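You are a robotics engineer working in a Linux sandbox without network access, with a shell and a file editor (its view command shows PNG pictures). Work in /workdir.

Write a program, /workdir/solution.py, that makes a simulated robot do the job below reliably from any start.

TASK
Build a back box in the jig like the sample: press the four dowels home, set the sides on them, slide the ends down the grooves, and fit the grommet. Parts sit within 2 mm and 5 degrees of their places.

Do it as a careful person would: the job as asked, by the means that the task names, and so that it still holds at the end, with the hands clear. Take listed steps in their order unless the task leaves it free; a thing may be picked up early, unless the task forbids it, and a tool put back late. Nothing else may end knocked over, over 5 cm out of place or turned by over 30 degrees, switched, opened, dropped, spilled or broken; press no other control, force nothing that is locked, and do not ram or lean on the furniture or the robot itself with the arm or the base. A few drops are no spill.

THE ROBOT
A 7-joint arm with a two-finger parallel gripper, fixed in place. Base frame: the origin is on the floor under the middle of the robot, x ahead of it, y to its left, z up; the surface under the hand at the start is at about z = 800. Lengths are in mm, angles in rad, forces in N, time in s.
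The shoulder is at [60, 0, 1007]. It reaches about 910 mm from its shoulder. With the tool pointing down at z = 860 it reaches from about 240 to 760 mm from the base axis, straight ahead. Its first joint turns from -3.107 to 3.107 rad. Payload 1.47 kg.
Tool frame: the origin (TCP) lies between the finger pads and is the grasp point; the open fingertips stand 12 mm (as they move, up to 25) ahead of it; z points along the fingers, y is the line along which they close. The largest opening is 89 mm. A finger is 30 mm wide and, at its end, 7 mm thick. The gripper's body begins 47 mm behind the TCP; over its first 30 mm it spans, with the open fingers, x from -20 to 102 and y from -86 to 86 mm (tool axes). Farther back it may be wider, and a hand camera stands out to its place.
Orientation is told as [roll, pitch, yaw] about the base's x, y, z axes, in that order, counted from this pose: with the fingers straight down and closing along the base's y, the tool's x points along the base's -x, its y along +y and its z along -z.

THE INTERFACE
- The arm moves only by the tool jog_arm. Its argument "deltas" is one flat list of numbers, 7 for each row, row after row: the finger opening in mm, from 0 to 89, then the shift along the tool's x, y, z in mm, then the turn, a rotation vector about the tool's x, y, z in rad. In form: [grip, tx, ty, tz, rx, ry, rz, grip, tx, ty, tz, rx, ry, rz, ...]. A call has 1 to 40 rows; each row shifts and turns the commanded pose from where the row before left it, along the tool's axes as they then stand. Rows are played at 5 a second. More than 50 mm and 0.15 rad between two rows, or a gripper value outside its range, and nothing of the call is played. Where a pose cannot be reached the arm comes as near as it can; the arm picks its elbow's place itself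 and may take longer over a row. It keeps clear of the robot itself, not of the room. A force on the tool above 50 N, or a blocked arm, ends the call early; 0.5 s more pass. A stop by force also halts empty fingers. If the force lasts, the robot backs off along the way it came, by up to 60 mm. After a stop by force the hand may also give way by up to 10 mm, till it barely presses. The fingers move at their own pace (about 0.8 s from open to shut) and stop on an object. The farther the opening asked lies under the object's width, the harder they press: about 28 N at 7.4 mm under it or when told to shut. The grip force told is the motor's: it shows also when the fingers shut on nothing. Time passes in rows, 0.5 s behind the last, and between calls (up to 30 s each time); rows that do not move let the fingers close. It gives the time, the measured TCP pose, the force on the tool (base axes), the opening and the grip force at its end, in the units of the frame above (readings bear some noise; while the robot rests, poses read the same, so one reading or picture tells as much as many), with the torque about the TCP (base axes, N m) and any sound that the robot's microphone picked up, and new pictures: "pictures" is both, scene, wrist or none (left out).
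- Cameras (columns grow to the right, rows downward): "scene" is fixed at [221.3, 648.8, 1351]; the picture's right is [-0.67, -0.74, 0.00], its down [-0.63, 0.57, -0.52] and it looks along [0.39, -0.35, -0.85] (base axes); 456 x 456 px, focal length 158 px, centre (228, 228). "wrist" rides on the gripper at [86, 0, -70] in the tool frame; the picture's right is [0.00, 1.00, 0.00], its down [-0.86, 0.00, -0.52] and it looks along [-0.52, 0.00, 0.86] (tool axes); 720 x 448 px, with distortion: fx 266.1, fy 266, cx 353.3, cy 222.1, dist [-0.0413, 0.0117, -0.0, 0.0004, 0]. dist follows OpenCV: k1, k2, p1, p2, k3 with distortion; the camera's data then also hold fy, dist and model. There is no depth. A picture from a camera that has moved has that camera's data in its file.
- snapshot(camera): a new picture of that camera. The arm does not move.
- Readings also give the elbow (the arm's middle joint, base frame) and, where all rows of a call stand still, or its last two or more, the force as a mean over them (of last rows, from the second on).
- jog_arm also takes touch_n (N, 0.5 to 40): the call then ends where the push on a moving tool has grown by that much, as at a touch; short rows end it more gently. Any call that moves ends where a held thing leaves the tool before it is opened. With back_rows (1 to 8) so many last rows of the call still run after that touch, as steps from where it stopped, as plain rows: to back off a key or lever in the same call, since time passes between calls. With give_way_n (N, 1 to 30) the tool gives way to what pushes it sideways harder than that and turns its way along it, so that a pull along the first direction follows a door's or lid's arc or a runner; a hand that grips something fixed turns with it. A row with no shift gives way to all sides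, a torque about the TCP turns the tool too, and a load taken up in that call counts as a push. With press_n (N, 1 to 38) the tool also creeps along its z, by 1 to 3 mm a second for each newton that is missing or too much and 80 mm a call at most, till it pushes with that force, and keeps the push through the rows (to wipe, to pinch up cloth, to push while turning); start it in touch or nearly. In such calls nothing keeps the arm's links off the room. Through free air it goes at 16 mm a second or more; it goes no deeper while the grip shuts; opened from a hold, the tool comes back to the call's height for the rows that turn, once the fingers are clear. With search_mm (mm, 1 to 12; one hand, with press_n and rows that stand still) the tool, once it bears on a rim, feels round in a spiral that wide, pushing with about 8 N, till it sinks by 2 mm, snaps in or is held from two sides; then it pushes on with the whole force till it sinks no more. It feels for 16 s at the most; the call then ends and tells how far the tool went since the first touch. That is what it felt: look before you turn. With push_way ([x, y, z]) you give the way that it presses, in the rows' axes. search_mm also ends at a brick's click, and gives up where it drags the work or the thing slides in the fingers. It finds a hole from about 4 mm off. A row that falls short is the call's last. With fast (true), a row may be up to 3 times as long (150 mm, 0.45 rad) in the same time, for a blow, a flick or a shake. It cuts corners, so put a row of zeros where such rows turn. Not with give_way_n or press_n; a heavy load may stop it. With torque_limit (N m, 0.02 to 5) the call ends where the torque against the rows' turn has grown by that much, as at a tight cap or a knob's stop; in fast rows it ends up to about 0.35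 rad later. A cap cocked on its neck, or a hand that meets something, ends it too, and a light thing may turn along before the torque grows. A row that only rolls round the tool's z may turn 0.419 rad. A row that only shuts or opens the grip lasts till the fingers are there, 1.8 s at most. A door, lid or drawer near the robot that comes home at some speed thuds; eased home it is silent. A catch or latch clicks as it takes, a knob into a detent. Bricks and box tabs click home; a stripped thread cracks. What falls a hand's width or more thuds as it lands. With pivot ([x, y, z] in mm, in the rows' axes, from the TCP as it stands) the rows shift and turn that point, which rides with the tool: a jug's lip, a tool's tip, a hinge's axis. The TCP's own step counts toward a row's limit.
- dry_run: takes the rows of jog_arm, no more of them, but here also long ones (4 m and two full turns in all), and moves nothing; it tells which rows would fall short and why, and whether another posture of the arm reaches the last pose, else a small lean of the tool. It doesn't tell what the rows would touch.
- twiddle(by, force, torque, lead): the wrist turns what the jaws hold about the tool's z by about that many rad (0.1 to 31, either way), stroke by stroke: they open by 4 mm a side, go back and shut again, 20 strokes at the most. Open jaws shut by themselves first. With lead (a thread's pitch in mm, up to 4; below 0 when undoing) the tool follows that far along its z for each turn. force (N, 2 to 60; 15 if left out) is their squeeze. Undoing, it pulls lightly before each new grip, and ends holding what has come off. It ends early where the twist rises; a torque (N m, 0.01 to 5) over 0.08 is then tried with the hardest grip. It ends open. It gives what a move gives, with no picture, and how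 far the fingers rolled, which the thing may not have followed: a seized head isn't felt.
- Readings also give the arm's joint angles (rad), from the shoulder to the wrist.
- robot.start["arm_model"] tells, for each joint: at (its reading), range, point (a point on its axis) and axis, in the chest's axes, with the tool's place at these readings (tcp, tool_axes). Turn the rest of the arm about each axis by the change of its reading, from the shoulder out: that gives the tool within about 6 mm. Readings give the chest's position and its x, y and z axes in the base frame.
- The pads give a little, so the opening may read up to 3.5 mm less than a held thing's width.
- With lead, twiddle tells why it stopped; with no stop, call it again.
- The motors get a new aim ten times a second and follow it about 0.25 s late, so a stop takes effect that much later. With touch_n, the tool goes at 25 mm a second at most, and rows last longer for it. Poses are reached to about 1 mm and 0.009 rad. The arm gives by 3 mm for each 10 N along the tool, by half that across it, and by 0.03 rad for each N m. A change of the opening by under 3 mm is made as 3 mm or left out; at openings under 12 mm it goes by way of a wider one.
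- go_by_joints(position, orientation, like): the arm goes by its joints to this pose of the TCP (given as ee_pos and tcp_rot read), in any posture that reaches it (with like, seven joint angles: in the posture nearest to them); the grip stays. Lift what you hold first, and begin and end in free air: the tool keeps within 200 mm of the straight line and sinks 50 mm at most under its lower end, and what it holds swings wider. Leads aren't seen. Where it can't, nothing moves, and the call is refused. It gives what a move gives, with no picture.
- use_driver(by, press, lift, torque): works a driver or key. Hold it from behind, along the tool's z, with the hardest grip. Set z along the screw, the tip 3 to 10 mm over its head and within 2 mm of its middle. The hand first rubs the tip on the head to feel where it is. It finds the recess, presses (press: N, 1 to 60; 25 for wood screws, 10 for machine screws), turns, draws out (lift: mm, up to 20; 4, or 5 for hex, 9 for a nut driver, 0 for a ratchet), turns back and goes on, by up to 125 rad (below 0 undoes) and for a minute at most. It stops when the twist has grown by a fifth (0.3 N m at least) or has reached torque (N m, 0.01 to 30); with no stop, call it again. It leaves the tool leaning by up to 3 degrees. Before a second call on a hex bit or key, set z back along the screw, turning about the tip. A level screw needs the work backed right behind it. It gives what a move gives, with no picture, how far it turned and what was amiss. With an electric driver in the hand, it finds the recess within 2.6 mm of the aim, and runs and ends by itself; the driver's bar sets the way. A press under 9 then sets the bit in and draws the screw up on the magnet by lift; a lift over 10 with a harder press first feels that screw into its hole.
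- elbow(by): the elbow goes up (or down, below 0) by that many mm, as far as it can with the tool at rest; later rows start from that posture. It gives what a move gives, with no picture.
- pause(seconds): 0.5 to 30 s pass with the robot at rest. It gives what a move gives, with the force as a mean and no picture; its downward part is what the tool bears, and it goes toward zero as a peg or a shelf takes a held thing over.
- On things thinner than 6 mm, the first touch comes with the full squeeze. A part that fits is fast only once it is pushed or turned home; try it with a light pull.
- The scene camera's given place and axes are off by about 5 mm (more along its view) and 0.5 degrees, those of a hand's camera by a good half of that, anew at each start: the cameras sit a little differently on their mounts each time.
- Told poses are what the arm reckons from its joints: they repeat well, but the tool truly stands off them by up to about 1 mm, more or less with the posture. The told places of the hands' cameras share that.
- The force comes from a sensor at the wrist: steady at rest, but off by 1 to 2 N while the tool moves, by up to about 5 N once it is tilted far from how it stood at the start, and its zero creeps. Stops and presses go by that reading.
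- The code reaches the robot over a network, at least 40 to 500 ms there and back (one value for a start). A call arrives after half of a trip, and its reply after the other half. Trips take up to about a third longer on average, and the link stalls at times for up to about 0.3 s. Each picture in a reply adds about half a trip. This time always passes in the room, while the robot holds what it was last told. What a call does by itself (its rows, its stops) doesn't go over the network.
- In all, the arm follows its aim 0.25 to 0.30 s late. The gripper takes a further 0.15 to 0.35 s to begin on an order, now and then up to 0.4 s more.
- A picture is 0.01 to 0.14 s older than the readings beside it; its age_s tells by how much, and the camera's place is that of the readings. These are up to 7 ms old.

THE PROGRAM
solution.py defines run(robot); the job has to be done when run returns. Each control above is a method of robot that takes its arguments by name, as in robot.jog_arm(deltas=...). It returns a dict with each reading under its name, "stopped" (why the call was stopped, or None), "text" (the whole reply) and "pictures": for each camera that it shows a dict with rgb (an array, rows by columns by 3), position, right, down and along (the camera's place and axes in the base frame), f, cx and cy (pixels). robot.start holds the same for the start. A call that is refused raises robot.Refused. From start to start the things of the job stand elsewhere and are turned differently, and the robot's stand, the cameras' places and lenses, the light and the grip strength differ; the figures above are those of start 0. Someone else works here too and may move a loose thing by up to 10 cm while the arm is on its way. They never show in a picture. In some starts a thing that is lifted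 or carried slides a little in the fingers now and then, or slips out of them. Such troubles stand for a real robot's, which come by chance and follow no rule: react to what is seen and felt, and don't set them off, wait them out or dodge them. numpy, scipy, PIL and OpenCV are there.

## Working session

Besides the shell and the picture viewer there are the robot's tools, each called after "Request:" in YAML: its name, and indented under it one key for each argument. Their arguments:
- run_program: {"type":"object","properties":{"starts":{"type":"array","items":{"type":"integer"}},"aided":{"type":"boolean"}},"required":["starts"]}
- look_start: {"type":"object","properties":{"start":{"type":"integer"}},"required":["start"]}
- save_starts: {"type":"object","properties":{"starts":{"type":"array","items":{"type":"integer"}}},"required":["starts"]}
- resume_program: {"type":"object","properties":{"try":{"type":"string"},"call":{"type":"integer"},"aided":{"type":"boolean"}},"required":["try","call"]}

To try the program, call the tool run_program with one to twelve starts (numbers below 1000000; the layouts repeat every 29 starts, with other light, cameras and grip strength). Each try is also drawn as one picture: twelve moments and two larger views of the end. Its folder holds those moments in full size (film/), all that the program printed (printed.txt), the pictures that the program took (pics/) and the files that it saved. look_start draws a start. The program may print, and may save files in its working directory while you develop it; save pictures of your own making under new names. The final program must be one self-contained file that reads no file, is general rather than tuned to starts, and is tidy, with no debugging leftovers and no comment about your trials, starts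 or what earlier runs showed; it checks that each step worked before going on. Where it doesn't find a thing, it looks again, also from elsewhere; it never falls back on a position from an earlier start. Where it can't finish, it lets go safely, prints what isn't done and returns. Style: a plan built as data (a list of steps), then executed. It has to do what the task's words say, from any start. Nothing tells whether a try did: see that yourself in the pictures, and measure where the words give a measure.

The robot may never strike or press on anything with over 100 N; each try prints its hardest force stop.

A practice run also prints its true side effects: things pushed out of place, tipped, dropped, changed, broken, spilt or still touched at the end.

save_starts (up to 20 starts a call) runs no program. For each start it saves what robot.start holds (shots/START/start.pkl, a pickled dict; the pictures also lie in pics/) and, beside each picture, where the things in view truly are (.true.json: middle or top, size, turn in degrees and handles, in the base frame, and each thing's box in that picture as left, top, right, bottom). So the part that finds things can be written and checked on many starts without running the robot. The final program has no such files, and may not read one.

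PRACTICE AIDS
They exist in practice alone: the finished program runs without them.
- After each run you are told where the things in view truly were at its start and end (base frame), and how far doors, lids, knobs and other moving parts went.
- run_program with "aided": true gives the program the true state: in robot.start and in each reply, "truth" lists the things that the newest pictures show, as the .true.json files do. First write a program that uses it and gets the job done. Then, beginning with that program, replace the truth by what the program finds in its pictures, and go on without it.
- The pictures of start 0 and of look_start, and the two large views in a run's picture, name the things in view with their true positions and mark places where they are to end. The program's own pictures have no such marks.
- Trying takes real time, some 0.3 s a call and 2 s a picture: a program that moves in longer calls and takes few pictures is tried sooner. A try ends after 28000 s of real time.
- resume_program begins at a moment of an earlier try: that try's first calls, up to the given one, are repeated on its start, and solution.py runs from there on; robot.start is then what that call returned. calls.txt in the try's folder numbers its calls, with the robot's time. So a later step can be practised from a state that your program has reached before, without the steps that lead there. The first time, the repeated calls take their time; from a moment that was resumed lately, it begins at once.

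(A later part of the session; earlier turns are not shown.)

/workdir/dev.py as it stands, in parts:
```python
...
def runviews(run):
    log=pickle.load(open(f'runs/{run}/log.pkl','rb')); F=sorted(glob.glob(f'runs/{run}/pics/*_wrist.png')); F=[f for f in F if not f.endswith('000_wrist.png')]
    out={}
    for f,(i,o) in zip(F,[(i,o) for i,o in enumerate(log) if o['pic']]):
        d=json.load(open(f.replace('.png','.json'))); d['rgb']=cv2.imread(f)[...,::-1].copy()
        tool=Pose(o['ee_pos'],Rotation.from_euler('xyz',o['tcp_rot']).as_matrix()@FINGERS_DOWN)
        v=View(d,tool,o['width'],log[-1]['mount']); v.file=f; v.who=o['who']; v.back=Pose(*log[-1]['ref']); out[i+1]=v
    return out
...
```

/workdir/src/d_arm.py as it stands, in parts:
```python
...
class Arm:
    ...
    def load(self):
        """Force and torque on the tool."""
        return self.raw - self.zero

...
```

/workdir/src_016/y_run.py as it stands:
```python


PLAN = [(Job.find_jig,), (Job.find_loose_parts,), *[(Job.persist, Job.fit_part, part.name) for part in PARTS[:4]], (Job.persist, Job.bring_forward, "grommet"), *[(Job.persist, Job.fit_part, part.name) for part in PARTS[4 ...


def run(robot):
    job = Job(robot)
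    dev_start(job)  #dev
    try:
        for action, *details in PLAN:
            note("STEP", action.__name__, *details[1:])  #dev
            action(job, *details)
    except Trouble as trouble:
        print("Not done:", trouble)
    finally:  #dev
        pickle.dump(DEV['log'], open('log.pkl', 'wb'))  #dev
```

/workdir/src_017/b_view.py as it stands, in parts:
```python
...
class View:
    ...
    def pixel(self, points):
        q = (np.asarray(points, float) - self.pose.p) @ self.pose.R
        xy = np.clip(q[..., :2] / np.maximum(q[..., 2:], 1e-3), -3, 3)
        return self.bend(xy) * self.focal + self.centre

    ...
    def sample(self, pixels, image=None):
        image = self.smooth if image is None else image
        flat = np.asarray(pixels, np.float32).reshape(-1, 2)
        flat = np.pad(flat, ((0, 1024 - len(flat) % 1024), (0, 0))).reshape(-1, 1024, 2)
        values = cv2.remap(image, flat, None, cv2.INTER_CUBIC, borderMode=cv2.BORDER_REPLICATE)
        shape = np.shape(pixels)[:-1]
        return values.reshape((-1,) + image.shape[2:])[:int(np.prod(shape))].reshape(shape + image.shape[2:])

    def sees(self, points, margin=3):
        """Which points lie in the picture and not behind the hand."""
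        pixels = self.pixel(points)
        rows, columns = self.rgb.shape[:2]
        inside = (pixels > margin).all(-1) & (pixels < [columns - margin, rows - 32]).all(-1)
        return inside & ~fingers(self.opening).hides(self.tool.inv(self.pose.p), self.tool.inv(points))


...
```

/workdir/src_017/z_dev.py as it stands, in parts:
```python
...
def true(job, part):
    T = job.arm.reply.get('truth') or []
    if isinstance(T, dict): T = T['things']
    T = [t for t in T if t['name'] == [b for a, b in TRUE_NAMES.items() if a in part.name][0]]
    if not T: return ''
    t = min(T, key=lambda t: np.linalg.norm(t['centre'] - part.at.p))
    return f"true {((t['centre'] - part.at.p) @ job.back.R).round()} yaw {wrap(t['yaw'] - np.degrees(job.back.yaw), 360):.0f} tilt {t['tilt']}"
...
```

```bash
cd /workdir && cat src/f_job.py
```

```text
# ---------------------------------------------------------------- the job

def spiral(along, across, pitch):
    """Level offsets, a pitch apart, that fill an ellipse ring by ring."""
    rings = round(along / pitch)
    grid = pitch * np.array([(i + j % 2 / 2, 0.87 * j, 0) for i, j in product(range(-rings, rings + 1), repeat=2)])
    ring = np.ceil(rings * np.hypot(grid[:, 0] / along, grid[:, 1] / across) - 0.2)
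    return grid[np.lexsort((np.arctan2(grid[:, 1], grid[:, 0]), ring))][:np.sum(ring <= rings)]


class Job(Bench):
    """Picks the parts up, stands fallen ones up again, and fits them."""

    # ---- choosing a grip

    def places(self, part, back=None):
        """The poses in which the part sits right in the box."""
        yaws = (0,) if part.shape in (SIDE, DOWEL) else (0, np.pi)
        return [(back or self.back) * part.place * Pose(yaw=yaw) for yaw in yaws]

    def tool_for(self, part, pose, grip, headroom):
        """The tool pose for the part at that pose, rolled about the part's foot if out of reach, and the roll."""
        return self.arm.within_reach(pose * grip, pose(0, 0, part.shape.low[2]), headroom, pose.R[:, 0])

    def fitting_grips(self, part):
        """Tool poses on an upright part, rated by how well the arm reaches them both there and in the box."""
        arm, foot = self.arm, part.at(0, 0, part.shape.low[2])
        offsets = (0, -20, 20, -45, 45) if part.shape is SIDE else (0, -7, 7, -12, 12)
        for heading, lean, offset in product((0, np.pi), np.arange(-0.32, 0.5, 0.04), offsets):
            grip = arm.tips_at((offset, 0, part.pinch), heading, lean)
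            cost = min(arm.strain(*self.tool_for(part, place, grip, part.entry + 20)) for place in self.places(part))
            cost += abs(lean) + 3 * lean ** 2 + 2 * abs(offset) / part.size[0]
            for slant in (0,) if part.store else (0, -0.14, 0.14):
                tool, roll = self.tool_for(part, part.at.turned(slant * part.at.R[:, 0], foot), grip, 60)
                yield cost + arm.strain(tool, (roll + abs(slant)) / 3), tool

    def lifting_grips(self, part):
        """Tool poses from above on a part that lies any way up."""
        for frame, offset in product(level_frames(part.at), (0, -7, 7, -13, 13)):
            _, width, height = (part.across(axis) for axis in frame.R.T)
            if width < 87:
                tool = frame * self.arm.tips_at((offset, 0, max(1.5 - height / 2, height / 2 - 25)), 0, 0, width)
                tool, tipped = self.arm.within_reach(tool, frame.p, 60)
                sunk = np.abs(frame.R[:, 2] @ tool.R[:, :2]) @ (15, width / 2 + 8)
                yield self.arm.strain(tool, tipped / 10) + width / 50 + abs(offset) / 20, tool.moved(sunk * UP)

    def best_grip(self, part, grips, more=()):
        """The cost and tool pose of the best grip that leaves the fingers room."""
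        best, things = (np.inf, None), [*self.things(part), *more]
        for cost, tool in sorted(grips(part), key=lambda grip: grip[0]):
            if cost > best[0]:
                break
            points = tool(hand_points(clear_of(part.across(tool.R[:, 1]))))
            cost += sum(np.clip(overlap(points, things, margin) + 1, 0, 3) for margin in (-2, 0, 2))
            best = min(best, (cost, tool), key=lambda grip: grip[0])
        note("grip", fmt(best[1] * Pose(self.arm.tips), part.at), best[0])  #dev
        return best

    # ---- picking up and putting down

    def way_out(self, part, tool):
        """How far the tool has to rise from that pose for the fingers to clear the part's top."""
        return part.at(part.shape.points)[:, 2].max() - tool(hand_points(self.arm.opening))[:, 2].min()

    def pick(self, part, grips):
        arm = self.arm
        _, tool = self.best_grip(part, grips)
        for _ in range(3):
            arm.opening = clear_of(part.across(tool.R[:, 1]))
            above = self.way_out(part, tool) + 20
            self.go(tool.moved(above * UP), look=True)
            pose, likeness = self.match(part, [arm.view], part.at, 3)
            if likeness < 0.58:
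                raise Trouble(f"the {part.name} is not where it was")
            part.at = pose
            _, tool = self.best_grip(part, grips)
            if np.abs(arm.aim.gap_to(tool.moved(above * UP)) * [1, 1, 1, 50, 50, 50]).max() < 6:
                break
        views = [arm.view]
        arm.settle(tool.moved((above - 12) * UP), arm.tips, tries=0)
        arm.tare()
        thin = part.across(UP) < 7  # the fingertips have to go right down beside it
        touched = arm.rise(12 - above - 3 * thin, step=2 if thin else 4, touch=2)
        if arm.pose.p[2] > tool.p[2] + 4:
            raise Trouble(f"the fingers met something on their way round the {part.name}")
        if not touched:
            arm.settle(tool, arm.tips, within=0.7, tries=1)
        arm.move(look=True)
        part.at, _ = self.match(part, views + [arm.view], part.at, 1.5)
        part.handled = True
        arm.grip(0)
        self.held = arm.pose.inv * part.at
        self.held = self.held.turned(np.cross(self.held.R @ nearest_axis(self.held, Y), Y), arm.tips)
        self.held.p[1] = arm.tips[1]
        self.check_hold(part)
        if np.linalg.norm(arm.load[:2]) > 1.5:
            arm.bear(arm.pose, 0, arm.tips)
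        arm.rise(12, step=4)

    def held_width(self, part):
        return part.size @ np.abs(nearest_axis(self.held, Y))

    def holds(self, part):
        return self.held and abs(self.arm.width - self.held_width(part)) < 2.5

    def check_hold(self, part):
        if not self.holds(part):
            raise Trouble(f"the {part.name} is not in the fingers")

    def let_go(self, part, pose):
        opening, part.at, self.held = clear_of(self.held_width(part)), pose, None
        self.arm.grip(opening)
        self.arm.rise(self.way_out(part, self.arm.pose) + 10, step=8)

    def free_spot(self, part, stages, more=()):
        """A frame on the table with room and reach for each stage: a pose of the part and one of the tool."""
        arm, options, things = self.arm, [], [*self.things(part), (CARTONS, self.back), *more]
        outline = np.vstack([pose(part.shape.points) + UP for pose, _ in stages])
        hands = [tool(hand_points(clear_of(part.size @ np.abs(nearest_axis(pose, tool.R[:, 1]))))) for pose, tool in stages]
        for x, y, yaw in product(range(-300, 141, 20), range(-115, 76, 20), np.arange(24) * np.pi / 12):
            frame = self.back * Pose((x, y, TABLE), yaw=yaw)
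            tools = [frame * tool for _, tool in stages]
            if all(arm.reaches(tool.moved(80 * UP)) for tool in tools):
                options.append((sum(map(arm.strain, tools)) + np.linalg.norm(frame.p - arm.pose.p) / 1000 + y / 500, frame))
        for margin, (_, frame) in product((20, 8), sorted(options, key=lambda option: option[0])):
            if (self.back.inv(frame(outline))[:, 1].min() > -135
                    and overlap(frame(np.vstack([outline, *hands])), things, margin) < 0):
                note("spot", fmt(frame), _, [round(arm.bearing(frame * t), 1) for _, t in stages])  #dev
                return frame
        raise Trouble(f"there is no room to put the {part.name} down")

    def put(self, part, pose):
        self.go(pose.moved(20 * UP) * self.held.inv, part)
        self.arm.tare()
        self.arm.rise(-26, step=1.5, touch=1.5)
        self.arm.move(look=True)  #dev
        self.let_go(part, pose)

    def set_down(self, part, more=()):
        """Puts the part on a free spot of the table, the same way up as it is held."""
        pose = self.arm.pose * self.held
        stand = Pose((0, 0, part.size @ np.abs(nearest_axis(pose, UP)) / 2)) * level_frames(pose)[0].inv * pose
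        self.put(part, self.free_spot(part, [(stand, stand * self.held.inv)], more) * stand)

    def upend(self, part):
        """Gives a fallen part a quarter turn: lays it where there is room, takes it aslant and tips it forward."""
        up = nearest_axis(part.at, UP)
        forward = X if up[2] or (up[1] and part.shape is SIDE) else -UP
        axes = np.array([forward, np.cross(up, forward), up])
        length, width, height = np.abs(axes) @ part.size
        lying, standing = Pose((0, 0, height / 2), axes), Pose((0, 0, length / 2), turn(ACROSS * Y) @ axes)
        corner = (-4, 0, max(1.5, height / 2 - 15))
        grip = lying.inv * self.arm.tips_at(corner, 0, 1.13 if height < 50 else ACROSS, width) * Pose(15 * X)
        self.pick(part, self.lifting_grips)
        frame = self.free_spot(part, [(lying, lying * self.held.inv), (lying, lying * grip), (standing, standing * grip)])
        self.put(part, frame * lying)
        self.go(self.arm.tips_at(frame(-60, 0, height + 60), frame.yaw))
        self.pick(part, lambda _: [(0, part.at * grip)])
        self.put(part, frame * standing)

    def recover(self, part):
        """Gets clear after a trouble, finds the part again and has it stand upright."""
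        arm = self.arm
        if not self.holds(part):
            if self.held:
                pose, self.held = arm.pose * self.held, None
                part.at = pose.moved(UP * overlap(pose(part.shape.points), self.things(part)[:1], 0))
            arm.grip(max(arm.opening, clear_of(0)))
        arm.rise(25, step=5)
        if self.held:
            self.set_down(part)
        for _ in range(4):
            self.search(part)
            if part.upright:
                return
            self.upend(part)
        raise Trouble(f"the {part.name} does not stay upright")

    # ---- fitting

    def regard(self, part):
        """Measures how the part sits in the fingers, where it may have slid on the way."""
        views, before, spin = [self.arm.view], self.arm.pose * self.held, 1 / part.size[0]
        same, kept = fit(views, part.shape, before, (0, 1, 0, 0, 0, spin))
        lower, share = max((fit(views, part.shape, before.moved(-drop * UP), (8, 0.6, 3, 0, 0.15, spin))
                            for drop in (0, 4, 8, 12, 16)), key=lambda found: found[1])
        shift = np.linalg.norm(lower(part.shape.points) - same(part.shape.points), axis=1).max()
        slid = share > kept + 0.15 and shift > 3
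        note("in hand", fmt(same, before), kept, "SLID" if slid else "slid", fmt(lower, before), share)  #dev
        self.held = self.arm.pose.inv * (lower if slid else same)

    def bring(self, part):
        """Carries the part over its seat and measures both. Returns the tool pose that would put it home."""
        arm = self.arm

        def goal(back):
            entries = [self.tool_for(part, place.moved(part.entry * UP), self.held.inv, 10)
                       for place in self.places(part, back)]
            tool, roll = min(entries, key=lambda entry: arm.strain(*entry))
            return tool.moved(-part.entry * UP), roll

        dev_drop(part)  #dev
        self.go(goal(self.back)[0].moved((part.entry + 16) * UP), part, look=True)
        self.check_hold(part)
        if part.shape is not DOWEL:
            self.regard(part)
        members = [(BACK, Pose())] + [(other.shape, other.place) for other in self.parts.values() if other.done]
        back, share = fit([arm.view], Group(members, part.place.p, 110), self.back, (1.5, 1.5, 0, 0, 0, 0),
                          [(part.shape, arm.pose * self.held)])
        note("seat", fmt(back), share)  #dev
        arm.tare()
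        return goal(back if share > 0.6 else self.back)

    def stand_in_hole(self, part, goal):
        """Sets a dowel in the mouth of its hole, where it gives under a push as it would not on the rim."""
        arm, foot = self.arm, self.held(0, 0, part.shape.low[2])
        if arm.move(goal.moved((part.entry + 3) * UP), step=3, touch=1.5):
            goal = goal.moved((arm.pose.p[2] - goal.p[2] - part.entry) * UP)  # it has slid down in the fingers
            arm.rise(3)
        for offset in spiral(5.4, 2.4, 1.8):
            spot = goal.moved(self.back.R @ part.place.R @ offset)
            arm.settle(spot.moved((part.entry + 3) * UP), foot)
            if not arm.rise(-12, step=1, touch=1.5):
                raise Trouble(f"the {part.name} met nothing")
            plumb, heights = arm.pose, [arm.pose.p[2]]
            for force in (4, 10):
                spot = arm.press(spot, force, foot)
                heights.append(arm.pose.p[2])
            note("sunk", -np.diff(heights), "depth", -self.back.inv(arm.pose(foot))[2], "offset", (arm.pose(foot) - goal(foot)) @ self.back.R)  #dev
            gave = arm.snapped or (heights[0] - heights[2] > 0.8 and heights[1] - heights[2] > 0.4)
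            arm.ease(spot, foot)
            if gave:
                arm.settle(arm.aim.moved((plumb(foot) - arm.aim(foot)) * [1, 1, 0]), foot, tries=3)
                return
            arm.rise(heights[0] - heights[2] + 3)
        raise Trouble(f"the {part.name} did not find its hole")

    def slide_in(self, part, goal, enough):
        """Lowers the part until it is within enough of its place, feeling round wherever it is caught."""
        arm, foot = self.arm, self.held(0, 0, part.shape.low[2])
        arm.settle(goal.moved((part.entry + 3) * UP), foot)
        for _ in range(4):
            arm.rise(goal.p[2] - 6 - arm.aim.p[2], step=2, touch=1.5)
            if arm.pose.p[2] < goal.p[2] + enough:
                note("height", arm.pose.p[2] - goal.p[2], "offset", (arm.pose(foot) - goal(foot)) @ self.back.R)  #dev
                return
            arm.bear(Pose(arm.pose.p, goal.R), 3, foot)
            middle = arm.aim
            for offset in spiral(3.2, 1.6, 0.8):
                arm.move(middle.moved(self.back.R @ part.place.R @ offset))
                if arm.load[2] < 1.2:
                    break
            else:
                break
        raise Trouble(f"the {part.name} did not find its way in")

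    def insert(self, part):
        arm = self.arm
        goal, roll = self.bring(part)
        if part.shape is DOWEL:
            self.stand_in_hole(part, goal)
        elif part.shape is SIDE and roll > 0.015:
            # At the end of its reach the arm holds a side aslant; it slides down once it is eased upright.
            self.slide_in(part, goal, part.entry - 1.2)
            arm.move(look=True)  #dev
            slant = (arm.pose * self.held).R[:, 2] * [1, 1, 0]
            arm.grip(part.size[1] + 4)
            arm.move(arm.aim.moved(-36 * slant), step=1)
            arm.move(look=True)  #dev
        else:
            self.slide_in(part, goal, 9)
        self.let_go(part, arm.pose * self.held)

    def feel_top(self, part, tool):
        """Lowers the shut fingertips onto the part. Returns how much too high it stands."""
        arm = self.arm
        arm.settle(tool.moved((arm.aim.p[2] - tool.p[2]) * UP), arm.tips, within=0.6, tries=1)
        arm.tare()
        if not arm.rise(tool.p[2] - 4 - arm.aim.p[2], step=1.5, touch=1.5):
            raise Trouble(f"the {part.name} is not on its seat")
        note("proud", arm.pose.p[2] - tool.p[2])  #dev
        return arm.pose.p[2] - tool.p[2]

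    def drive_dowel(self, spot):
        """Pushes a dowel down until it snaps home. It leans like a strut, so the push keeps its top over its foot."""
        arm, lean = self.arm, spot.R[:, 2] * [1, 1, 0]
        way = UP - min(np.linalg.norm(lean), 0.09) * unit(lean)  # leaning fingertips bear on the dowel's rim
        goal, shift = spot, 0.0
        sways = [1.5 * self.back.R @ sway for sway in (Y, X, -Y, -X)]
        for _ in range(16):
            arm.bear(goal, min(max(arm.load[2], 0) + 5, 33), arm.tips, way)
            tilt = (arm.load[:3] - arm.load[2] * way) / max(arm.load[2], 12)
            if arm.snapped or arm.pose.p[2] < spot.p[2] or np.linalg.norm(tilt) > 0.17 or not sways:
                break
            shift = np.clip(shift - 8 * tilt @ unit(lean), -1.5, 1.5) * (np.linalg.norm(lean) > 0.06)
            goal = spot.moved(shift * unit(lean) + (sways.pop(0) if arm.load[2] > 30 else 0))
        return goal

    def press_home(self, part):
        """Presses on the part's top with the shut fingertips, and feels that it then stands at its height."""
        arm = self.arm
        top = self.back(part.place(-25 * (part.shape is NOTCHED_END), 0, part.shape.high[2]))
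        heading = self.ahead + ACROSS * (part.shape is GROMMET)
        tool, lean = arm.within_reach(arm.tips_at(top, heading), top, 20)
        arm.grip(0)
        arm.travel(tool.moved(np.clip(arm.aim.p[2] - tool.p[2], 12, 24) * UP), 0)
        proud = self.feel_top(part, tool)
        for force in (10, 20):
            if proud > 10:
                break
            spot = Pose((*arm.pose.p[:2], tool.p[2] - 2), tool.R)
            try:
                spot = self.drive_dowel(spot) if part.shape is DOWEL and proud > 2 else arm.press(spot, force, arm.tips)
                arm.ease(spot, arm.tips, 12 if arm.pose.p[2] > tool.p[2] + 1 else 50)
            except Trouble:
                arm.move()
            arm.rise(max(4, proud + 2 + tool.p[2] - arm.aim.p[2]), step=6)
            proud = self.feel_top(part, tool)
            if proud < 1.3 + 6 * lean:
                arm.rise(6, step=6)
                return
        raise Trouble(f"the {part.name} stands {proud:.0f} mm too high")

    # ---- the steps of the plan

    def fit_part(self, part):
        place = self.back * part.place
        if np.linalg.norm(part.at.p - place.p) > 2:
            self.pick(part, self.fitting_grips)
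            self.insert(part)
        self.press_home(part)
        part.at, part.done = place, True

    def bring_forward(self, part):
        """Moves a part to the front if the finished box would stand in the way of picking it up."""
        box = [(other.shape, self.back * other.place) for other in self.parts.values()]
        if self.best_grip(part, self.fitting_grips, box)[0] > self.best_grip(part, self.fitting_grips)[0] + 0.5:
            self.pick(part, self.fitting_grips)
            self.set_down(part, box)

    def persist(self, step, name):
        """Does a step with a part, and after each trouble recovers and does it anew."""
        part = self.in_work = self.parts[name]
        DEV["part"] = name  #dev
        for attempt in range(6):
            if attempt == DEV.get("attempts"): return dev_skip(self, part)  #dev
            try:
                if attempt:
                    self.recover(part)
                return step(self, part)
            except Trouble as trouble:
                print(f"{name}: {trouble}")
                note("TROUBLE", trouble)  #dev
        raise Trouble(f"the {name} could not be fitted")

    def inspect(self):
        """Looks the box over, and sees again to any part that does not seem to sit in its place."""
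        self.arm.opening = 89
        views = [self.look_at(self.back(x, 0, 21), 190, self.ahead, 0.2) for x in (50, -50)]
        for part in self.parts.values():
            if part.shape is not DOWEL:
                pose, share = fit(views, part.shape, part.at, (2, 2, 2, 0.03, 0.03, 0.03), self.things(part))
                gap = part.at.gap_to(pose)
                note("final", fmt(pose, part.at), share)  #dev
                if share < 0.55 or np.linalg.norm(gap[:3]) > 2 or np.linalg.norm(gap[3:]) > np.radians(5):
                    part.done = False
                    self.persist(Job.fit_part, part.name)

    def stand_clear(self):
        """Puts down whatever is still held and takes the hand up and away from the work."""
        arm = self.arm
        with suppress(Trouble):
            if self.in_work and self.holds(self.in_work):
                arm.rise(25, step=5)
                self.set_down(self.in_work)
        with suppress(Trouble):
            arm.grip(clear_of(arm.width))
            if self.back:
                self.go(arm.tips_at(self.back(0, -130, 150), self.ahead))
```

```bash
cd /workdir && cat src/y_run.py src/z_dev.py build.sh ed.py off.py rec.py sh.sh dev.py
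```

```text
# ---------------------------------------------------------------- the plan

PLAN = [
    (Job.find_jig,),
    (Job.find_loose_parts,),
    (Job.persist, Job.fit_part, "dowel 1"),
    (Job.persist, Job.fit_part, "dowel 2"),
    (Job.persist, Job.fit_part, "dowel 3"),
    (Job.persist, Job.fit_part, "dowel 4"),
    (Job.persist, Job.bring_forward, "grommet"),
    (Job.persist, Job.fit_part, "far side"),
    (Job.persist, Job.fit_part, "near side"),
    (Job.persist, Job.fit_part, "plain end"),
    (Job.persist, Job.fit_part, "notched end"),
    (Job.persist, Job.fit_part, "grommet"),
    (Job.inspect,),
]


def run(robot):
    job = Job(robot)
    dev_start(job)  #dev
    try:
        for step, *details in PLAN:
            note("STEP", step.__name__, *details[1:])  #dev
            step(job, *details)
    except Trouble as trouble:
        print("Stopped:", trouble)
    finally:  #dev
        pickle.dump(DEV['log'], open('log.pkl', 'wb'))  #dev
    job.stand_clear()
    missing = [part.name for part in job.parts.values() if not part.done]
    print("Not fitted: " + ", ".join(missing) if missing else "The box is built.")

import pickle, sys, inspect, warnings
warnings.filterwarnings("ignore", "Gimbal")
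np.set_printoptions(suppress=True, linewidth=220, precision=2)
DEV = dict(n=0, log=[], ref=Pose(), quiet=False)
LOG = []
def say(*a):
    LOG.append(' '.join(map(str, a))); open('trace.txt', 'a').write(LOG[-1] + '\n')
def note(*a): say('   ', *[round(float(x), 2) if isinstance(x, (float, np.floating)) else x for x in a])
def fmt(P, ref=None):
    Q = (ref or DEV['ref']).inv * P
    return f'{Q.p.round(2)} rpy {Rotation.from_matrix(Q.R).as_euler("xyz", degrees=True).round(2)}'
def trace(arm):
    DEV['n'] += 1; r = DEV['ref']; o = arm.reply
    who = '<'.join(f.function for f in inspect.stack(0)[2:4])
    DEV['log'].append(dict({k: v for k, v in o.items() if k not in ('pictures', 'truth')}, aim=(arm.aim.p, arm.aim.R), load=arm.load, who=who, mount=arm.mount, pic=arm.view is not None, ref=(r.p, r.R), opening=arm.opening, truth=o.get('truth') if arm.view else None, job=snapshot()))
    R = r.R.T @ arm.pose.R
    f1 = lambda v, n=1: '[' + ' '.join(f'{x:.{n}f}' for x in v) + ']'
    say(DEV['n'], who[:22], f1(r.inv(arm.pose.p)), 'a' + f1((arm.aim.p - arm.pose.p) @ r.R), 'z' + f1(np.degrees(R[:2, 2])), 'h%.1f' % np.degrees(np.arctan2(R[0, 1], -R[1, 1])),
          'F' + f1(arm.load[:3] @ r.R), 'T' + f1(arm.load[3:] @ r.R, 2), 'w', o['width'], (o.get('stopped') or '').replace('stopped in row', 'STOP').replace('the force on the tool', 'F')[:44], o.get('heard') or '', 'PIC' if arm.view else '')
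def truth(arm, name):
    T = arm.reply.get('truth') or []
    if isinstance(T, dict): T = T['things']
    return [Pose(t['centre'], yaw=np.radians(t['yaw'])) for t in T if t['name'] == name]
def snapshot():
    j = DEV.get('job'); P = lambda p: p and (p.p.tolist(), p.R.tolist())
    return j and dict(part=DEV.get('part'), held=P(j.held), plywood=None if j.plywood is None else j.plywood.tolist(), tips=j.arm.tips.tolist(), parts={n: (P(p.at), p.done) for n, p in j.parts.items()})
TRUE_NAMES={'dowel':'wooden dowel','side':'grooved side','plain end':'plain end','notched end':'notched end','grommet':'cable grommet'}
def true(job, part):
    T = job.arm.reply.get('truth') or []
    if isinstance(T, dict): T = T['things']
    T = [t for t in T if t['name'] == [b for a, b in TRUE_NAMES.items() if a in part.name][0]]
    if not T: return ''
    t = min(T, key=lambda t: np.linalg.norm(t['centre'] - part.at.p))
    return f"true {((t['centre'] - part.at.p) @ job.back.R).round()} yaw {wrap(t['yaw'] - np.degrees(job.back.yaw), 360):.0f} tilt {t['tilt']}"
def dev_start(job):
    DEV['job'] = job; DEV['rng'] = np.random.default_rng(int(job.arm.view.rgb.sum()))
    DEV['todrop'] = DROPS(DEV['rng']); DEV['attempts'] = ATTEMPTS
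def dev_drop(part):
    if part.name in DEV.get('todrop', ()): DEV['todrop'].remove(part.name); DEV['drop'] = True
def dev_let_fall(arm, rows):
    DEV['drop'] = False; k = int(DEV['rng'].uniform(0.1, 0.9) * min(len(rows) - 3, 35))
    rows = [[r[0] if i < k else arm.width + 3.5, *r[1:]] for i, r in enumerate(rows[:k + 5])]
    arm.read(arm.robot.jog_arm(deltas=[float(v) for r in rows for v in r]))
    for r in rows: arm.aim = arm.aim.nudged(np.array(r[1:], float))
    trace(arm); raise Trouble('drop')
def dev_skip(job, part):
    job.arm.grip(clear_of(job.arm.width)); job.arm.rise(40); job.held = None; note('SKIP')
DROPS = lambda rng: [f'dowel {rng.integers(1, 3)}', f'dowel {rng.integers(3, 5)}', ('far side', 'near side')[rng.integers(2)], ('plain end', 'notched end')[rng.integers(2)], 'grommet']
ATTEMPTS = 4
cat src/[a-z]_*.py > solution.py && python3 -c "import solution" && date
def sub(f,a,b,n=1):
    f='src/'+f; s=open(f).read(); assert s.count(a)>=1,(f,a); open(f,'w').write(s.replace(a,b) if n==0 else s.replace(a,b,n))
def between(f,a,b,new):
    f='src/'+f; s=open(f).read(); i=s.index(a); j=s.index(b,i); open(f,'w').write(s[:i]+new+s[j:])
"""offline replay helpers"""
from dev import *
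import warnings; warnings.simplefilter('ignore')
class FakeArm: pass
def job_at(run,k,L=None):
    L=L or pickle.load(open(f'runs/{run}/log.pkl','rb')); o=L[k-1]; j=Job.__new__(Job); s=o['job']
    j.parts={p.name:replace(p) for p in PARTS}; j.back=Pose(*o['ref']); DEV['ref']=j.back; j.plywood=np.array(s['plywood']); j.held=s['held'] and Pose(*s['held'])
    for n,(P,d) in s['parts'].items(): j.parts[n].at=P and Pose(*P); j.parts[n].done=d
    j.arm=FakeArm(); j.arm.reply=o
    return j,j.parts.get(s['part'])
import dev
def quiet(q=True): dev.say=(lambda *a:None) if q else print
quiet()
"""list each recovery episode with the true state of the part"""
import pickle,glob,sys,re,numpy as np
from solution import *
for run in sorted(glob.glob('runs/'+sys.argv[1])):
    n=0; out=[]; last=None
    for l in open(run+'/trace.txt'):
        if l[0].isdigit(): n=int(l.split()[0]); continue
        l=re.sub(r'\s+',' ',l).strip()
        if l.startswith('STEP'):
            if 'inspect' in l: break
            name=l[13:]; out=[]
        elif re.search(sys.argv[2],name):
            s=None
            if l.startswith('FOUND'):
                v=[float(x) for x in re.findall(r'-?\d+\.?\d*',l.split('[',1)[1])]; s='F(%.0f,%.0f,%.0f r%.0f p%.0f y%.0f)%.2f'%tuple(v[:7])+(' e%.0f t%.0f'%(np.linalg.norm(v[7:10]),v[-1]) if len(v)>7 else '')
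            elif l.startswith('grip'): s='g%.1f'%float(l.split()[-1])
            elif l.startswith('TROUBLE'): s='!'+l[8:].replace('the '+name,'').replace('the ','').strip()[:18]
            elif l.startswith('spot'): s='spot(%.0f,%.0f y%.0f)'%tuple(np.array([float(x) for x in re.findall(r'-?\d+\.?\d*',l)])[[0,1,5]])
            elif l.startswith('UNW'): s='UNW'
            if s and s!=last:
                last=s
                if s[0]=='!' and not out: out=[1]; print(f'\n{run[14:]} {name}:',end='')
                if out: print(f' {n}:{s}' if s[0] in 'F!' else ' '+s,end='')
show () 
{ 
    awk -v a=$2 -v b=$3 '{ if ($1+0>0) n=$1+0 } n>=a&&n<=b' runs/$1/trace.txt | cut -c1-150 | sed -E 's/ h[-0-9.]+ / /; s/<[a-z_]*//'
}
notes () { awk '{ if ($1+0>0) n=$1+0; else print n, $0 }' runs/$1/trace.txt | sed -E 's/ +/ /g; s/\[ /[/g; s/ \]/]/g; s/rpy \[-?0\. -?0\. /yaw[/g; s/([0-9]\.[0-9])[0-9]([] ])/\1\2/g;' | grep -E "${2:-.}"; }
import json,glob,pickle,sys,os
import numpy as np
for f in sorted(glob.glob('/workdir/src/[a-z]_*.py')): exec(compile(open(f).read(),f,'exec'))
from mont import mont
np.set_printoptions(suppress=True,linewidth=200,precision=2)
CAM_IN_TOOL=Pose((86.7,.6,-71.4),np.array([(0,1,.0027),(-.8563,.0015,-.5165),(-.5165,-.0023,.8563)]).T)
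def loadview(f,mount=np.zeros(6),opening=89,cit=CAM_IN_TOOL):
    d=json.load(open(f.replace('.png','.json'))); d['rgb']=cv2.imread(f)[...,::-1].copy()
    v=View(d,None,opening,mount); v.tool=v.told*cit.inv; v.file=f; return v
def draw(v,things,z=3,pad=25,gam=.6,box=None):
    pts=[]
    for sh,P in things:
        p,_=sh.edges(P.inv(v.pose.p)); p=P(p); pts.append(v.pixel(p[v.sees(p)]))
    a=np.vstack(pts)
    if box is None:
        if not len(a): return np.zeros((10,10,3),np.uint8)
        x0,y0=np.maximum(a.min(0)-pad,0).astype(int); x1,y1=(a.max(0)+pad).astype(int)
    else: x0,y0,x1,y1=box
    im=(255*(v.rgb[y0:y1,x0:x1,::-1]/255.)**gam).astype(np.uint8); im=cv2.resize(im,None,fx=z,fy=z,interpolation=cv2.INTER_CUBIC)
    for q,c in zip(pts,[(0,255,0),(255,255,0),(0,255,255),(255,0,255)]*9):
        for u in q: cv2.circle(im,tuple(np.rint(((u-[x0,y0]+.5)*z-.5)*16).astype(int)),14,c,-1,cv2.LINE_AA,4)
    return im
def runviews(run):
    log=pickle.load(open(f'runs/{run}/log.pkl','rb')); F=sorted(glob.glob(f'runs/{run}/pics/*_wrist.png')); F=[f for f in F if not f.endswith('000_wrist.png')]
    out={}
    for f,(i,o) in zip(F,[(i,o) for i,o in enumerate(log) if o['pic']]):
        d=json.load(open(f.replace('.png','.json'))); d['rgb']=cv2.imread(f)[...,::-1].copy()
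        tool=Pose(o['ee_pos'],Rotation.from_euler('xyz',o['tcp_rot']).as_matrix()@FINGERS_DOWN)
        v=View(d,tool,o['width'],log[-1]['mount']); v.file=f; v.who=o['who']; v.back=Pose(*log[-1]['ref']); out[i+1]=v
    return out
def cut(v,box,z=3,gam=.7):
    x0,y0,x1,y1=box; im=v.rgb[y0:y1,x0:x1,::-1].astype(float); im=255*np.clip(im/np.percentile(im,99.5),0,1)**gam
    return cv2.resize(im.astype(np.uint8),None,fx=z,fy=z,interpolation=cv2.INTER_CUBIC)
def crop(v,p,r=30,z=3,gam=1.2):
    c=np.clip(v.pixel(p).astype(int),r,[720-r,448-r]); return cut(v,(c[0]-r,c[1]-r,c[0]+r,c[1]+r),z=z,gam=gam)
```

```bash
cd /workdir && python3 rec.py '017_*' 'side|end|grommet' | cut -c1-900; ls runs | tr '\n' ' '
```

```text
31 near side: 280:!drop 304:!was not found
31 plain end: 399:!did not find its w spot(-160,-95 y-60) 411:F(-160,-95,5 r0 p0 y120)0.93 e1 t0 g0.0 458:!did not find its w spot(-160,-95 y-60) 470:F(-161,-94,5 r-0 p0 y120)1.00 e1 t0 g0.0 516:!did not find its w spot(-160,-95 y-60) 528:F(-160,-94,5 r-0 p0 y120)0.97 e1 t0 g0.0 580:!did not find its w
31 notched end: 589:!drop 597:F(136,-6,-12 r90 p0 y91)0.92 e1 t90 g1.8 603:!there is no room t spot(-260,-95 y-60) 616:F(-261,-95,-12 r90 p0 y-150)0.87 e1 t90 g0.9 623:!there is no room t spot(-260,-95 y-120) 635:F(-260,-94,-12 r90 p0 y150)0.93 e2 t90 g0.9 641:!there is no room t
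31 grommet: 650:!drop 658:F(240,-54,5 r-90 p-0 y-151)0.85 e1 t90 g0.6 663:!stopped in row 1:  671:F(301,-16,-9 r-90 p-0 y-154)0.77 e1 t90 g0.6 spot(140,-115 y30) g0.0 700:F(140,-115,-2 r0 p0 y120)0.84 e1 t0 g0.0 716:!is not on its seat 724:F(87,-0,14 r0 p0 y90)0.79 e1 t0 g0.0 738:!is not on its seat
32 far side: 184:!is not where it wa 193:!was not found
32 near side: 254:!fingers met someth 262:F(-241,7,5 r0 p0 y-150)0.88 e1 t0 g2.2 269:!drop UNW g0.0 279:F(-163,-11,-2 r67 p0 y132)0.87 e2 t67 g9.9 285:!there is no room t spot(-240,-95 y-90) 297:F(-240,-96,-10 r90 p-0 y180)0.94 e1 t90 g0.9 303:!there is no room t
32 notched end: 336:!drop 344:F(190,-11,2 r-90 p0 y90)0.68 e1 t90 g0.8 350:!there is no room t
32 grommet: 363:!drop 371:F(311,-56,-9 r90 p0 y110)0.80 e1 t90 g0.6 spot(140,-115 y135) g0.0 400:F(139,-115,-2 r180 p-0 y45)0.86 g0.3 spot(120,-115 y120) g0.0 429:F(119,-116,-2 r60 p90 y0)0.88 e1 t90 g0.3 spot(120,-115 y120) g0.0 458:F(120,-115,-2 r-0 p-0 y-60)0.87 e1 t0 g0.1 475:!is not on its seat 483:F(86,-3,14 r-0 p-0 y-100)0.88 e1 t0 g0.1 498:!is not on its seat 506:F(87,0,14 r-0 p-0 y-87)0.86 e1 t0 g0.1 522:!is not on its seat
33 near side: 248:!drop 256:F(-102,-73,18 r7 p-7 y46)0.82 e0 t10 g0.1
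33 notched end: 311:!drop 319:F(136,-8,-11 r91 p0 y90)0.94 e0 t90 g1.8 spot(-280,-75 y45) 326:!stopped in row 39: 334:F(-238,-66,-12 r90 p-0 y-70)0.71 e1 t90 g0.8 spot(-280,-75 y45) g0.0 363:F(-280,-76,5 r-0 p-0 y-45)0.93 e1 t0 g0.0
33 grommet: 391:!drop 399:F(103,-101,-2 r0 p0 y156)0.84 e1 t0 g0.1
35 far side: 352:!drop 360:F(-79,-14,21 r-0 p-0 y141)0.91 e1 t0 g4.5
35 plain end: 424:!drop 432:F(135,-13,-11 r-89 p-0 y90)0.98 e1 t90 g1.8 438:!there is no room t spot(-200,-95 y120) 450:F(-201,-94,-12 r-90 p0 y30)0.83 e1 t90 g0.9 456:!there is no room t spot(-200,-95 y-120) 468:F(-201,-94,-12 r-90 p-0 y150)0.80 e1 t90 g0.9 474:!there is no room t
35 grommet: 508:!drop 516:F(120,-116,-2 r0 p0 y92)0.80 e1 t0 g0.0
38 far side: 253:!drop 268:!out of reach 270:!stopped in row 5:  272:!stopped in row 2: 
41 near side: 232:!drop 250:!was not found
41 plain end: 283:!drop 291:F(181,-19,14 r0 p7 y90)0.92 e1 t7 g0.0 375:!did not find its w spot(-160,-95 y-60) 389:F(-159,-89,5 r0 p-0 y124)0.81 e1 t0 g0.0 446:!did not find its w spot(-160,-95 y-60) 458:F(-160,-95,5 r0 p-0 y120)0.84 e1 t0 g0.0 509:!did not find its w
41 grommet: 542:!drop 551:!was not found
42 far side: 250:!drop 258:F(-197,-63,5 r-0 p-0 y87)0.81 e1 t0 g0.1
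42 near side: 325:!did not find its w spot(-260,-115 y180) 337:F(-261,-115,5 r0 p-0 y-0)0.79 e1 t0 g0.1
42 notched end: 395:!drop 413:!was not found
42 grommet: 449:!drop 457:F(129,-83,-9 r90 p0 y10)0.77 e1 t90 g1.2 spot(-280,-115 y60) g0.0 470:!out of reach 478:F(-280,-114,-9 r90 p0 y60)0.78 e1 t90 g0.6 spot(-280,-115 y60) g0.0 508:F(-280,-115,-2 r0 p-0 y-30)0.81 e1 t0 g0.0 553:!did not find its w spot(120,-115 y75) 565:F(120,-114,-2 r-0 p-0 y-105)0.78 e1 t0 g0.0 579:!is not on its seat
43 near side: 206:!drop 214:F(-272,-29,5 r0 p-0 y14)0.73 e1 t0 g0.6
43 notched end: 270:!drop 278:F(136,-2,-12 r89 p0 y90)0.86 e1 t90 g1.8 284:!there is no room t 285:!stopped in row 5:  293:F(137,-2,-12 r90 p-0 y91)0.83 e1 t90 g1.8 302:!there is no room t
43 grommet: 311:!drop 319:F(154,24,3 r90 p-20 y-2)0.74 e1 t110 g0.6 spot(-260,-115 y45) g0.0 349:F(-260,-114,-2 r180 p0 y135)0.62 e1 t90 g0.3 spot(-260,-115 y45) g0.0 378:F(-259,-114,-2 r180 p-0 y45)0.72 e1 t180 g0.4 spot(-260,-115 y45) g0.0 408:F(-260,-114,-2 r-112 p90 y113)0.75 e1 t90 g0.4 spot(-260,-115 y45) g0.0 431:!does not stay upri 439:F(-260,-114,-2 r0 p-0 y-135)0.74 e2 t0 g0.1 456:!is not on its seat 464:F(88,-0,14 r-0 p-0 y-90)0.68 e1 t0 g0.0 478:!is not on its seat
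44 far side: 215:!drop 242:!was not found
44 plain end: 330:!drop 338:F(144,-8,5 r0 p-0 y90)0.94 e1 t0 g2.0 388:!did not find its w spot(-140,-95 y-60) 400:F(-141,-94,5 r0 p-0 y120)0.98 e0 t0 g0.0 450:!did not find its w spot(-140,-95 y-60) 462:F(-140,-94,5 r0 p-0 y120)0.92 e0 t0 g0.0 528:!did not find its w
44 grommet: 558:!drop 566:F(313,36,-2 r-180 p-0 y64)0.79 g0.3 spot(-240,-115 y75) g0.0 596:F(-240,-115,-2 r161 p90 y56)0.76 e0 t90 g0.3 spot(-240,-115 y75) g0.0 625:F(-239,-115,-2 r0 p-0 y-105)0.81 e0 t0 g0.1
45 near side: 246:!drop 264:F(-120,-72,3 r90 p-7 y49)0.77 e0 t90 g0.9 spot(-220,-95 y180) g0.0 288:!out of reach
50 far side: 306:!is not where it wa 315:!was not found
50 notched end: 401:!drop 409:F(229,-16,14 r-0 p7 y90)0.89 e1 t7 g0.0
50 grommet: 440:!drop 448:F(135,5,-9 r-90 p-0 y-147)0.73 e1 t90 g9.6 451:!fingers met someth 459:F(135,5,-9 r-90 p-0 y-147)0.75 e1 t90 g9.6 462:!fingers met someth 470:F(135,5,-9 r-90 p-0 y-147)0.78 e1 t90 g9.6 473:!fingers met someth
51 near side: 343:!drop 371:!was not found
51 plain end: 431:!drop 439:F(79,-14,21 r0 p-0 y90)0.89 e1 t0 g0.1
51 grommet: 491:!drop 506:F(348,-85,-2 r160 p-90 y1)0.68 e0 t90 g0.4 spot(100,-115 y180) g0.0 535:F(99,-115,-2 r0 p-0 y-180)0.77 e1 t0 g0.1
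002_start1 004_start1 005_start1 006_start1 007_start1 008_start1 009_start0 009_start1 010_start0 010_start1 010_start10 010_start11 010_start18 010_start20 011_start1 012_start20 013_start1 014_start1 014_start20 014_start3 014_start7 015_start0 015_start11 015_start16 015_start18 015_start21 015_start22 015_start28 015_start3 015_start5 015_start6 015_start7 015_start8 016_start0 016_start1 016_start10 016_start11 016_start16 016_start20 016_start21 016_start22 016_start27 016_start28 016_start3 016_start6 017_start31 017_start32 017_start33 017_start35 017_start38 017_start41 017_start42 017_start43 017_start44 017_start45 017_start50 017_start51 018_start21 018_start35 018_start45 018_start50 018_start51 018_start6 
```

```bash
cd /workdir && python3 rec.py '017_*' 'dowel' | cut -c1-330; echo; python3 rec.py '01[456]_*' '.' | grep -v 'stands\|stopped' | cut -c1-200
```

```text
31 dowel 1: 29:!drop 56:!was not found
31 dowel 3: 148:!drop 156:F(60,-187,-13 r74 p90 y124)0.89 e2 t90 g0.2 spot(120,-115 y-15) g0.0 185:F(120,-115,-3 r1 p0 y90)0.88 e1 t180 g0.0
32 dowel 1: 28:!drop 36:F(-73,-149,-13 r-3 p90 y123)0.85 e1 t90 g9.1 39:!fingers met someth 47:F(-71,-148,-12 r1 p85 y126)0.75 e1 t90 g9.1 50:!fingers met someth 58:F(-71,-148,-13 r-0 p90 y126)0.76 e1 t90 g9.1 61:!fingers met someth
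32 dowel 4: 129:!drop 153:F(53,-58,10 r0 p-0 y90)0.97 e1 t0 g0.0
33 dowel 2: 60:!drop 68:F(33,-108,-12 r-82 p-0 y85)0.87 e0 t90 g9.2 71:!fingers met someth 79:F(33,-108,-12 r-83 p-0 y85)0.84 e0 t90 g8.7 g9.2 g8.7 g9.2 84:!fingers met someth 92:F(33,-108,-12 r-82 p-0 y85)0.82 e0 t90 g9.1 g9.2 97:!fingers met someth
33 dowel 3: 106:!drop 127:F(32,-108,-13 r82 p-0 y86)0.79 e0 t90 g9.2 128:!is not where it wa 139:F(-33,-87,-13 r90 p-0 y21)0.72 e1 t90 g3.1 spot(-100,-115 y135) g0.0 168:F(32,-108,-11 r-80 p-0 y84)0.98 e1 t90 g8.4 g9.2 172:!fingers met someth 180:F(33,-108,-11 r-77 p-0 y83)0.95 e2 t90 g9.2 184:!fingers met someth
35 dowel 1: 28:!drop 36:F(-91,-83,-12 r-0 p81 y55)0.82 e1 t90 g7.7 g7.9 41:!is not in fingers 49:F(-92,-82,-12 r0 p82 y56)0.82 e1 t90 g8.4 g8.6 54:!is not in fingers 62:F(-98,-77,-13 r-1 p90 y53)0.81 e1 t90 g9.2 65:!fingers met someth
35 dowel 2: 152:!stands 4 mm too hi 163:F(60,45,8 r-2 p2 y90)0.75 e3 t5 g0.3 224:!is not on its seat 232:F(109,136,-13 r-22 p-90 y107)0.86 e1 t90 g2.7 g2.8 237:!is not in fingers 245:F(110,141,-13 r-4 p-90 y90)0.79 e1 t90 g3.2 g3.0 250:!is not in fingers
35 dowel 3: 259:!drop 267:F(-98,-77,-12 r-1 p-82 y55)0.80 e1 t90 g9.2 268:!is not where it wa 276:F(-15,-125,1 r-0 p0 y90)0.91 e0 t0 g0.0
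38 dowel 1: 28:!drop 36:F(-70,-99,-13 r-90 p0 y75)0.87 e1 t90 g0.5 spot(140,-115 y150) g0.0 65:F(140,-115,-3 r1 p0 y90)0.75 e0 t0 g0.0
38 dowel 3: 142:!drop 150:F(-46,-85,-13 r-3 p90 y103)0.71 e1 t90 g6.1 spot(120,-115 y-15) g0.0 179:F(121,-113,-3 r0 p0 y90)0.92 e1 t0 g0.0
41 dowel 2: 60:!drop 68:F(44,-57,0 r-90 p0 y91)0.62 e21 t90 g1.2 73:!is not in fingers 81:F(32,-68,-11 r-98 p0 y93)0.91 e1 t90 g7.7 82:!is not where it wa 90:F(31,-68,-11 r-82 p0 y90)0.86 e1 t90 g4.7 91:!is not where it wa
41 dowel 4: 130:!drop 138:F(-1,-124,-1 r-90 p0 y87)0.74 e1 t90 g0.2 spot(140,-95 y-30) g0.0 153:!fingers met someth 161:F(140,-95,-13 r-90 p0 y59)0.86 e1 t90 g0.2 spot(140,-95 y-30) g0.0 176:!fingers met someth 187:F(140,-94,-13 r-90 p-0 y59)0.84 e1 t90 g0.2 spot(140,-95 y-30) g0.0 202:!fingers met someth
42 dowel 2: 61:!drop 69:F(65,-29,3 r-3 p90 y130)0.70 e1 t90 g0.2 spot(-120,-115 y180) g0.0 84:!fingers met someth 92:F(-118,-114,-13 r-0 p90 y0)0.89 e1 t90 g0.2 spot(-120,-115 y180) g0.0 107:!fingers met someth 115:F(-120,-115,-12 r-180 p81 y179)0.85 e0 t90 g0.8 spot(-120,-115 y180) g0.0 130:!fingers met someth
42 dowel 4: 170:!drop 197:F(3,-125,-4 r-7 p85 y84)0.67 e104 t1 g0.6 204:!is not in fingers 212:F(-121,-115,-13 r-179 p90 y1)0.80 e1 t90 g0.2 213:!is not where it wa 234:F(-120,-113,-9 r-177 p76 y10)0.70 e3 t90 g0.2 241:!there is no room t
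43 dowel 2: 61:!drop 69:F(11,-103,-13 r-88 p0 y54)0.80 e2 t90 g9.2 72:!fingers met someth 80:F(11,-103,-12 r-90 p0 y54)0.76 e2 t90 g9.2 83:!fingers met someth 91:F(11,-103,-12 r-89 p0 y55)0.70 e2 t90 g9.2 94:!fingers met someth
43 dowel 4: 131:!drop 139:F(62,-44,13 r0 p1 y90)0.65 e1 t2 g0.0
44 dowel 1: 28:!drop 49:F(3,-125,-4 r-3 p82 y90)0.64 e13 t0 g0.6 57:!is not in fingers 59:!stopped in row 6:  83:!was not found
44 dowel 3: 126:!drop 134:F(-30,-58,-5 r83 p-0 y87)0.71 e22 t0 g9.2 135:!is not where it wa 143:F(-41,-77,-3 r-0 p0 y90)0.88 e1 t0 g0.0
45 dowel 2: 90:!drop 111:!was not found
45 dowel 4: 194:!drop 202:F(14,-92,-11 r-81 p1 y63)0.72 e2 t90 g9.2 g9.0 g9.2 209:!there is no room t
50 dowel 1: 102:!is not on its seat 110:F(-3,101,-13 r-90 p-0 y130)0.86 e1 t90 g1.4 115:!is not in fingers 123:F(-1,104,-13 r-90 p0 y128)0.79 e1 t90 g1.5 128:!is not in fingers 139:F(1,105,-13 r-90 p-0 y126)0.85 e1 t90 g1.5 144:!is not in fingers
50 dowel 2: 153:!drop 161:F(49,-88,-12 r2 p83 y52)0.71 e1 t90 g9.2 162:!stopped in row 8:  170:F(50,-89,-12 r1 p82 y51)0.66 e1 t90 g9.2 171:!stopped in row 9:  198:!was not found
50 dowel 3: 207:!drop 234:!was not found 242:F(-74,-68,-8 r68 p1 y102)0.64 e5 t90 g9.2 246:!fingers met someth 273:!was not found
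51 dowel 1: 28:!drop 49:F(-52,-60,10 r-1 p-0 y90)0.81 e1 t0 g0.3 84:!is not on its seat 108:F(83,59,-3 r86 p0 y89)0.62 e162 t147 g1.8 g2.2 113:!is not in fingers 140:!was not found
51 dowel 3: 224:!stopped in row 5:  232:F(-15,-125,2 r1 p0 y90)0.96 e0 t0 g0.0
51 dowel 4: 271:!drop 279:F(17,-119,9 r-0 p-0 y90)0.88 e1 t0 g0.0
Traceback (most recent call last):
  File "/workdir/rec.py", line 15, in <module>
    v=[float(x) for x in re.findall(r'-?\d+\.?\d*',l.split('[',1)[1])]; s='F(%.0f,%.0f,%.0f r%.0f p%.0f y%.0f)%.2f'%tuple(v[:7])+(' e%.0f t%.0f'%(np.linalg.norm(v[7:10]),v[-1]) if len(v)>7 else '')
                                                                          ~~~~~~~~~~~~~~~~~~~~~~~~~~~~~~~~~~~~~~~~~^~~~~~~~~~~~~
TypeError: not enough arguments for format string
```

```bash
cd /workdir && cat > t1.py <<'E'
from off import *
V=runviews('016_start1'); ks=sorted(V)[:8]
print([(k,V[k].who[:14]) for k in ks])
def ortho(v,z,x0=-140,x1=260,y0=-150,y1=90,s=2.5):
    xs,ys=np.meshgrid(np.arange(x0,x1,1/s),np.arange(y1,y0,-1/s)); P=v.back(np.stack([xs,ys,z+0*xs],-1))
    im=v.sample(v.pixel(P))*v.sees(P)[...,None]; im=(255*np.clip(im/np.percentile(im,99.5),0,1)**.7).astype(np.uint8)[...,::-1].copy()
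    for x in range(x0,x1,20): cv2.line(im,(int((x-x0)*s),0),(int((x-x0)*s),6),(0,255,255)); cv2.putText(im,str(x),(int((x-x0)*s)-10,18),0,.35,(0,255,255))
    for y in range(-140,y1,20): cv2.line(im,(0,int((y1-y)*s)),(6,int((y1-y)*s)),(0,255,255)); cv2.putText(im,str(y),(8,int((y1-y)*s)+4),0,.35,(0,255,255))
    return im
cv2.imwrite('v/jig.png',ortho(V[ks[0]],-12))
E
python3 t1.py; python3 - <<'E'
import json,glob
f=sorted(glob.glob('/workdir/shots/1/pics/*true.json'))[0]; d=json.load(open(f)); d=d['things'] if isinstance(d,dict) else d
for t in d: print(t['name'],t.get('centre'),t.get('size'),t.get('yaw'))
E
```

```text
[(1, 'travel<look_at'), (2, 'travel<go'), (3, 'travel<go'), (4, 'travel<go'), (5, 'travel<go'), (6, 'travel<go'), (8, 'travel<go'), (9, 'travel<go')]
grooved side [244.0, 558.0, 821.0] [200.0, 12.0, 42.0] 37.0
grooved side [119.0, 595.0, 821.0] [200.0, 12.0, 42.0] 32.0
plain end [513.0, 358.0, 825.0] [8.0, 85.0, 42.0] -38.0
notched end [550.0, 328.0, 825.0] [8.0, 85.0, 42.0] -38.0
cable grommet [420.0, 339.0, 813.0] [15.0, 27.0, 27.0] -171.0
wooden dowel [267.0, 412.0, 817.0] [6.0, 6.0, 26.0] -38.0
wooden dowel [291.0, 393.0, 817.0] [6.0, 6.0, 26.0] -38.0
wooden dowel [314.0, 375.0, 817.0] [6.0, 6.0, 26.0] -38.0
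wooden dowel [338.0, 356.0, 817.0] [6.0, 6.0, 26.0] -38.0
plywood back [380.0, 482.0, 811.0] [200.0, 100.0, 10.0] -38.0
sample box [662.0, 476.0, 826.0] [200.0, 100.0, 52.0] -38.0
four-switch carton [405.0, 670.0, 815.0] [57.0, 110.0, 30.0] 106.0
three-socket carton [495.0, 689.0, 829.0] [70.0, 53.0, 58.0] -76.0
```

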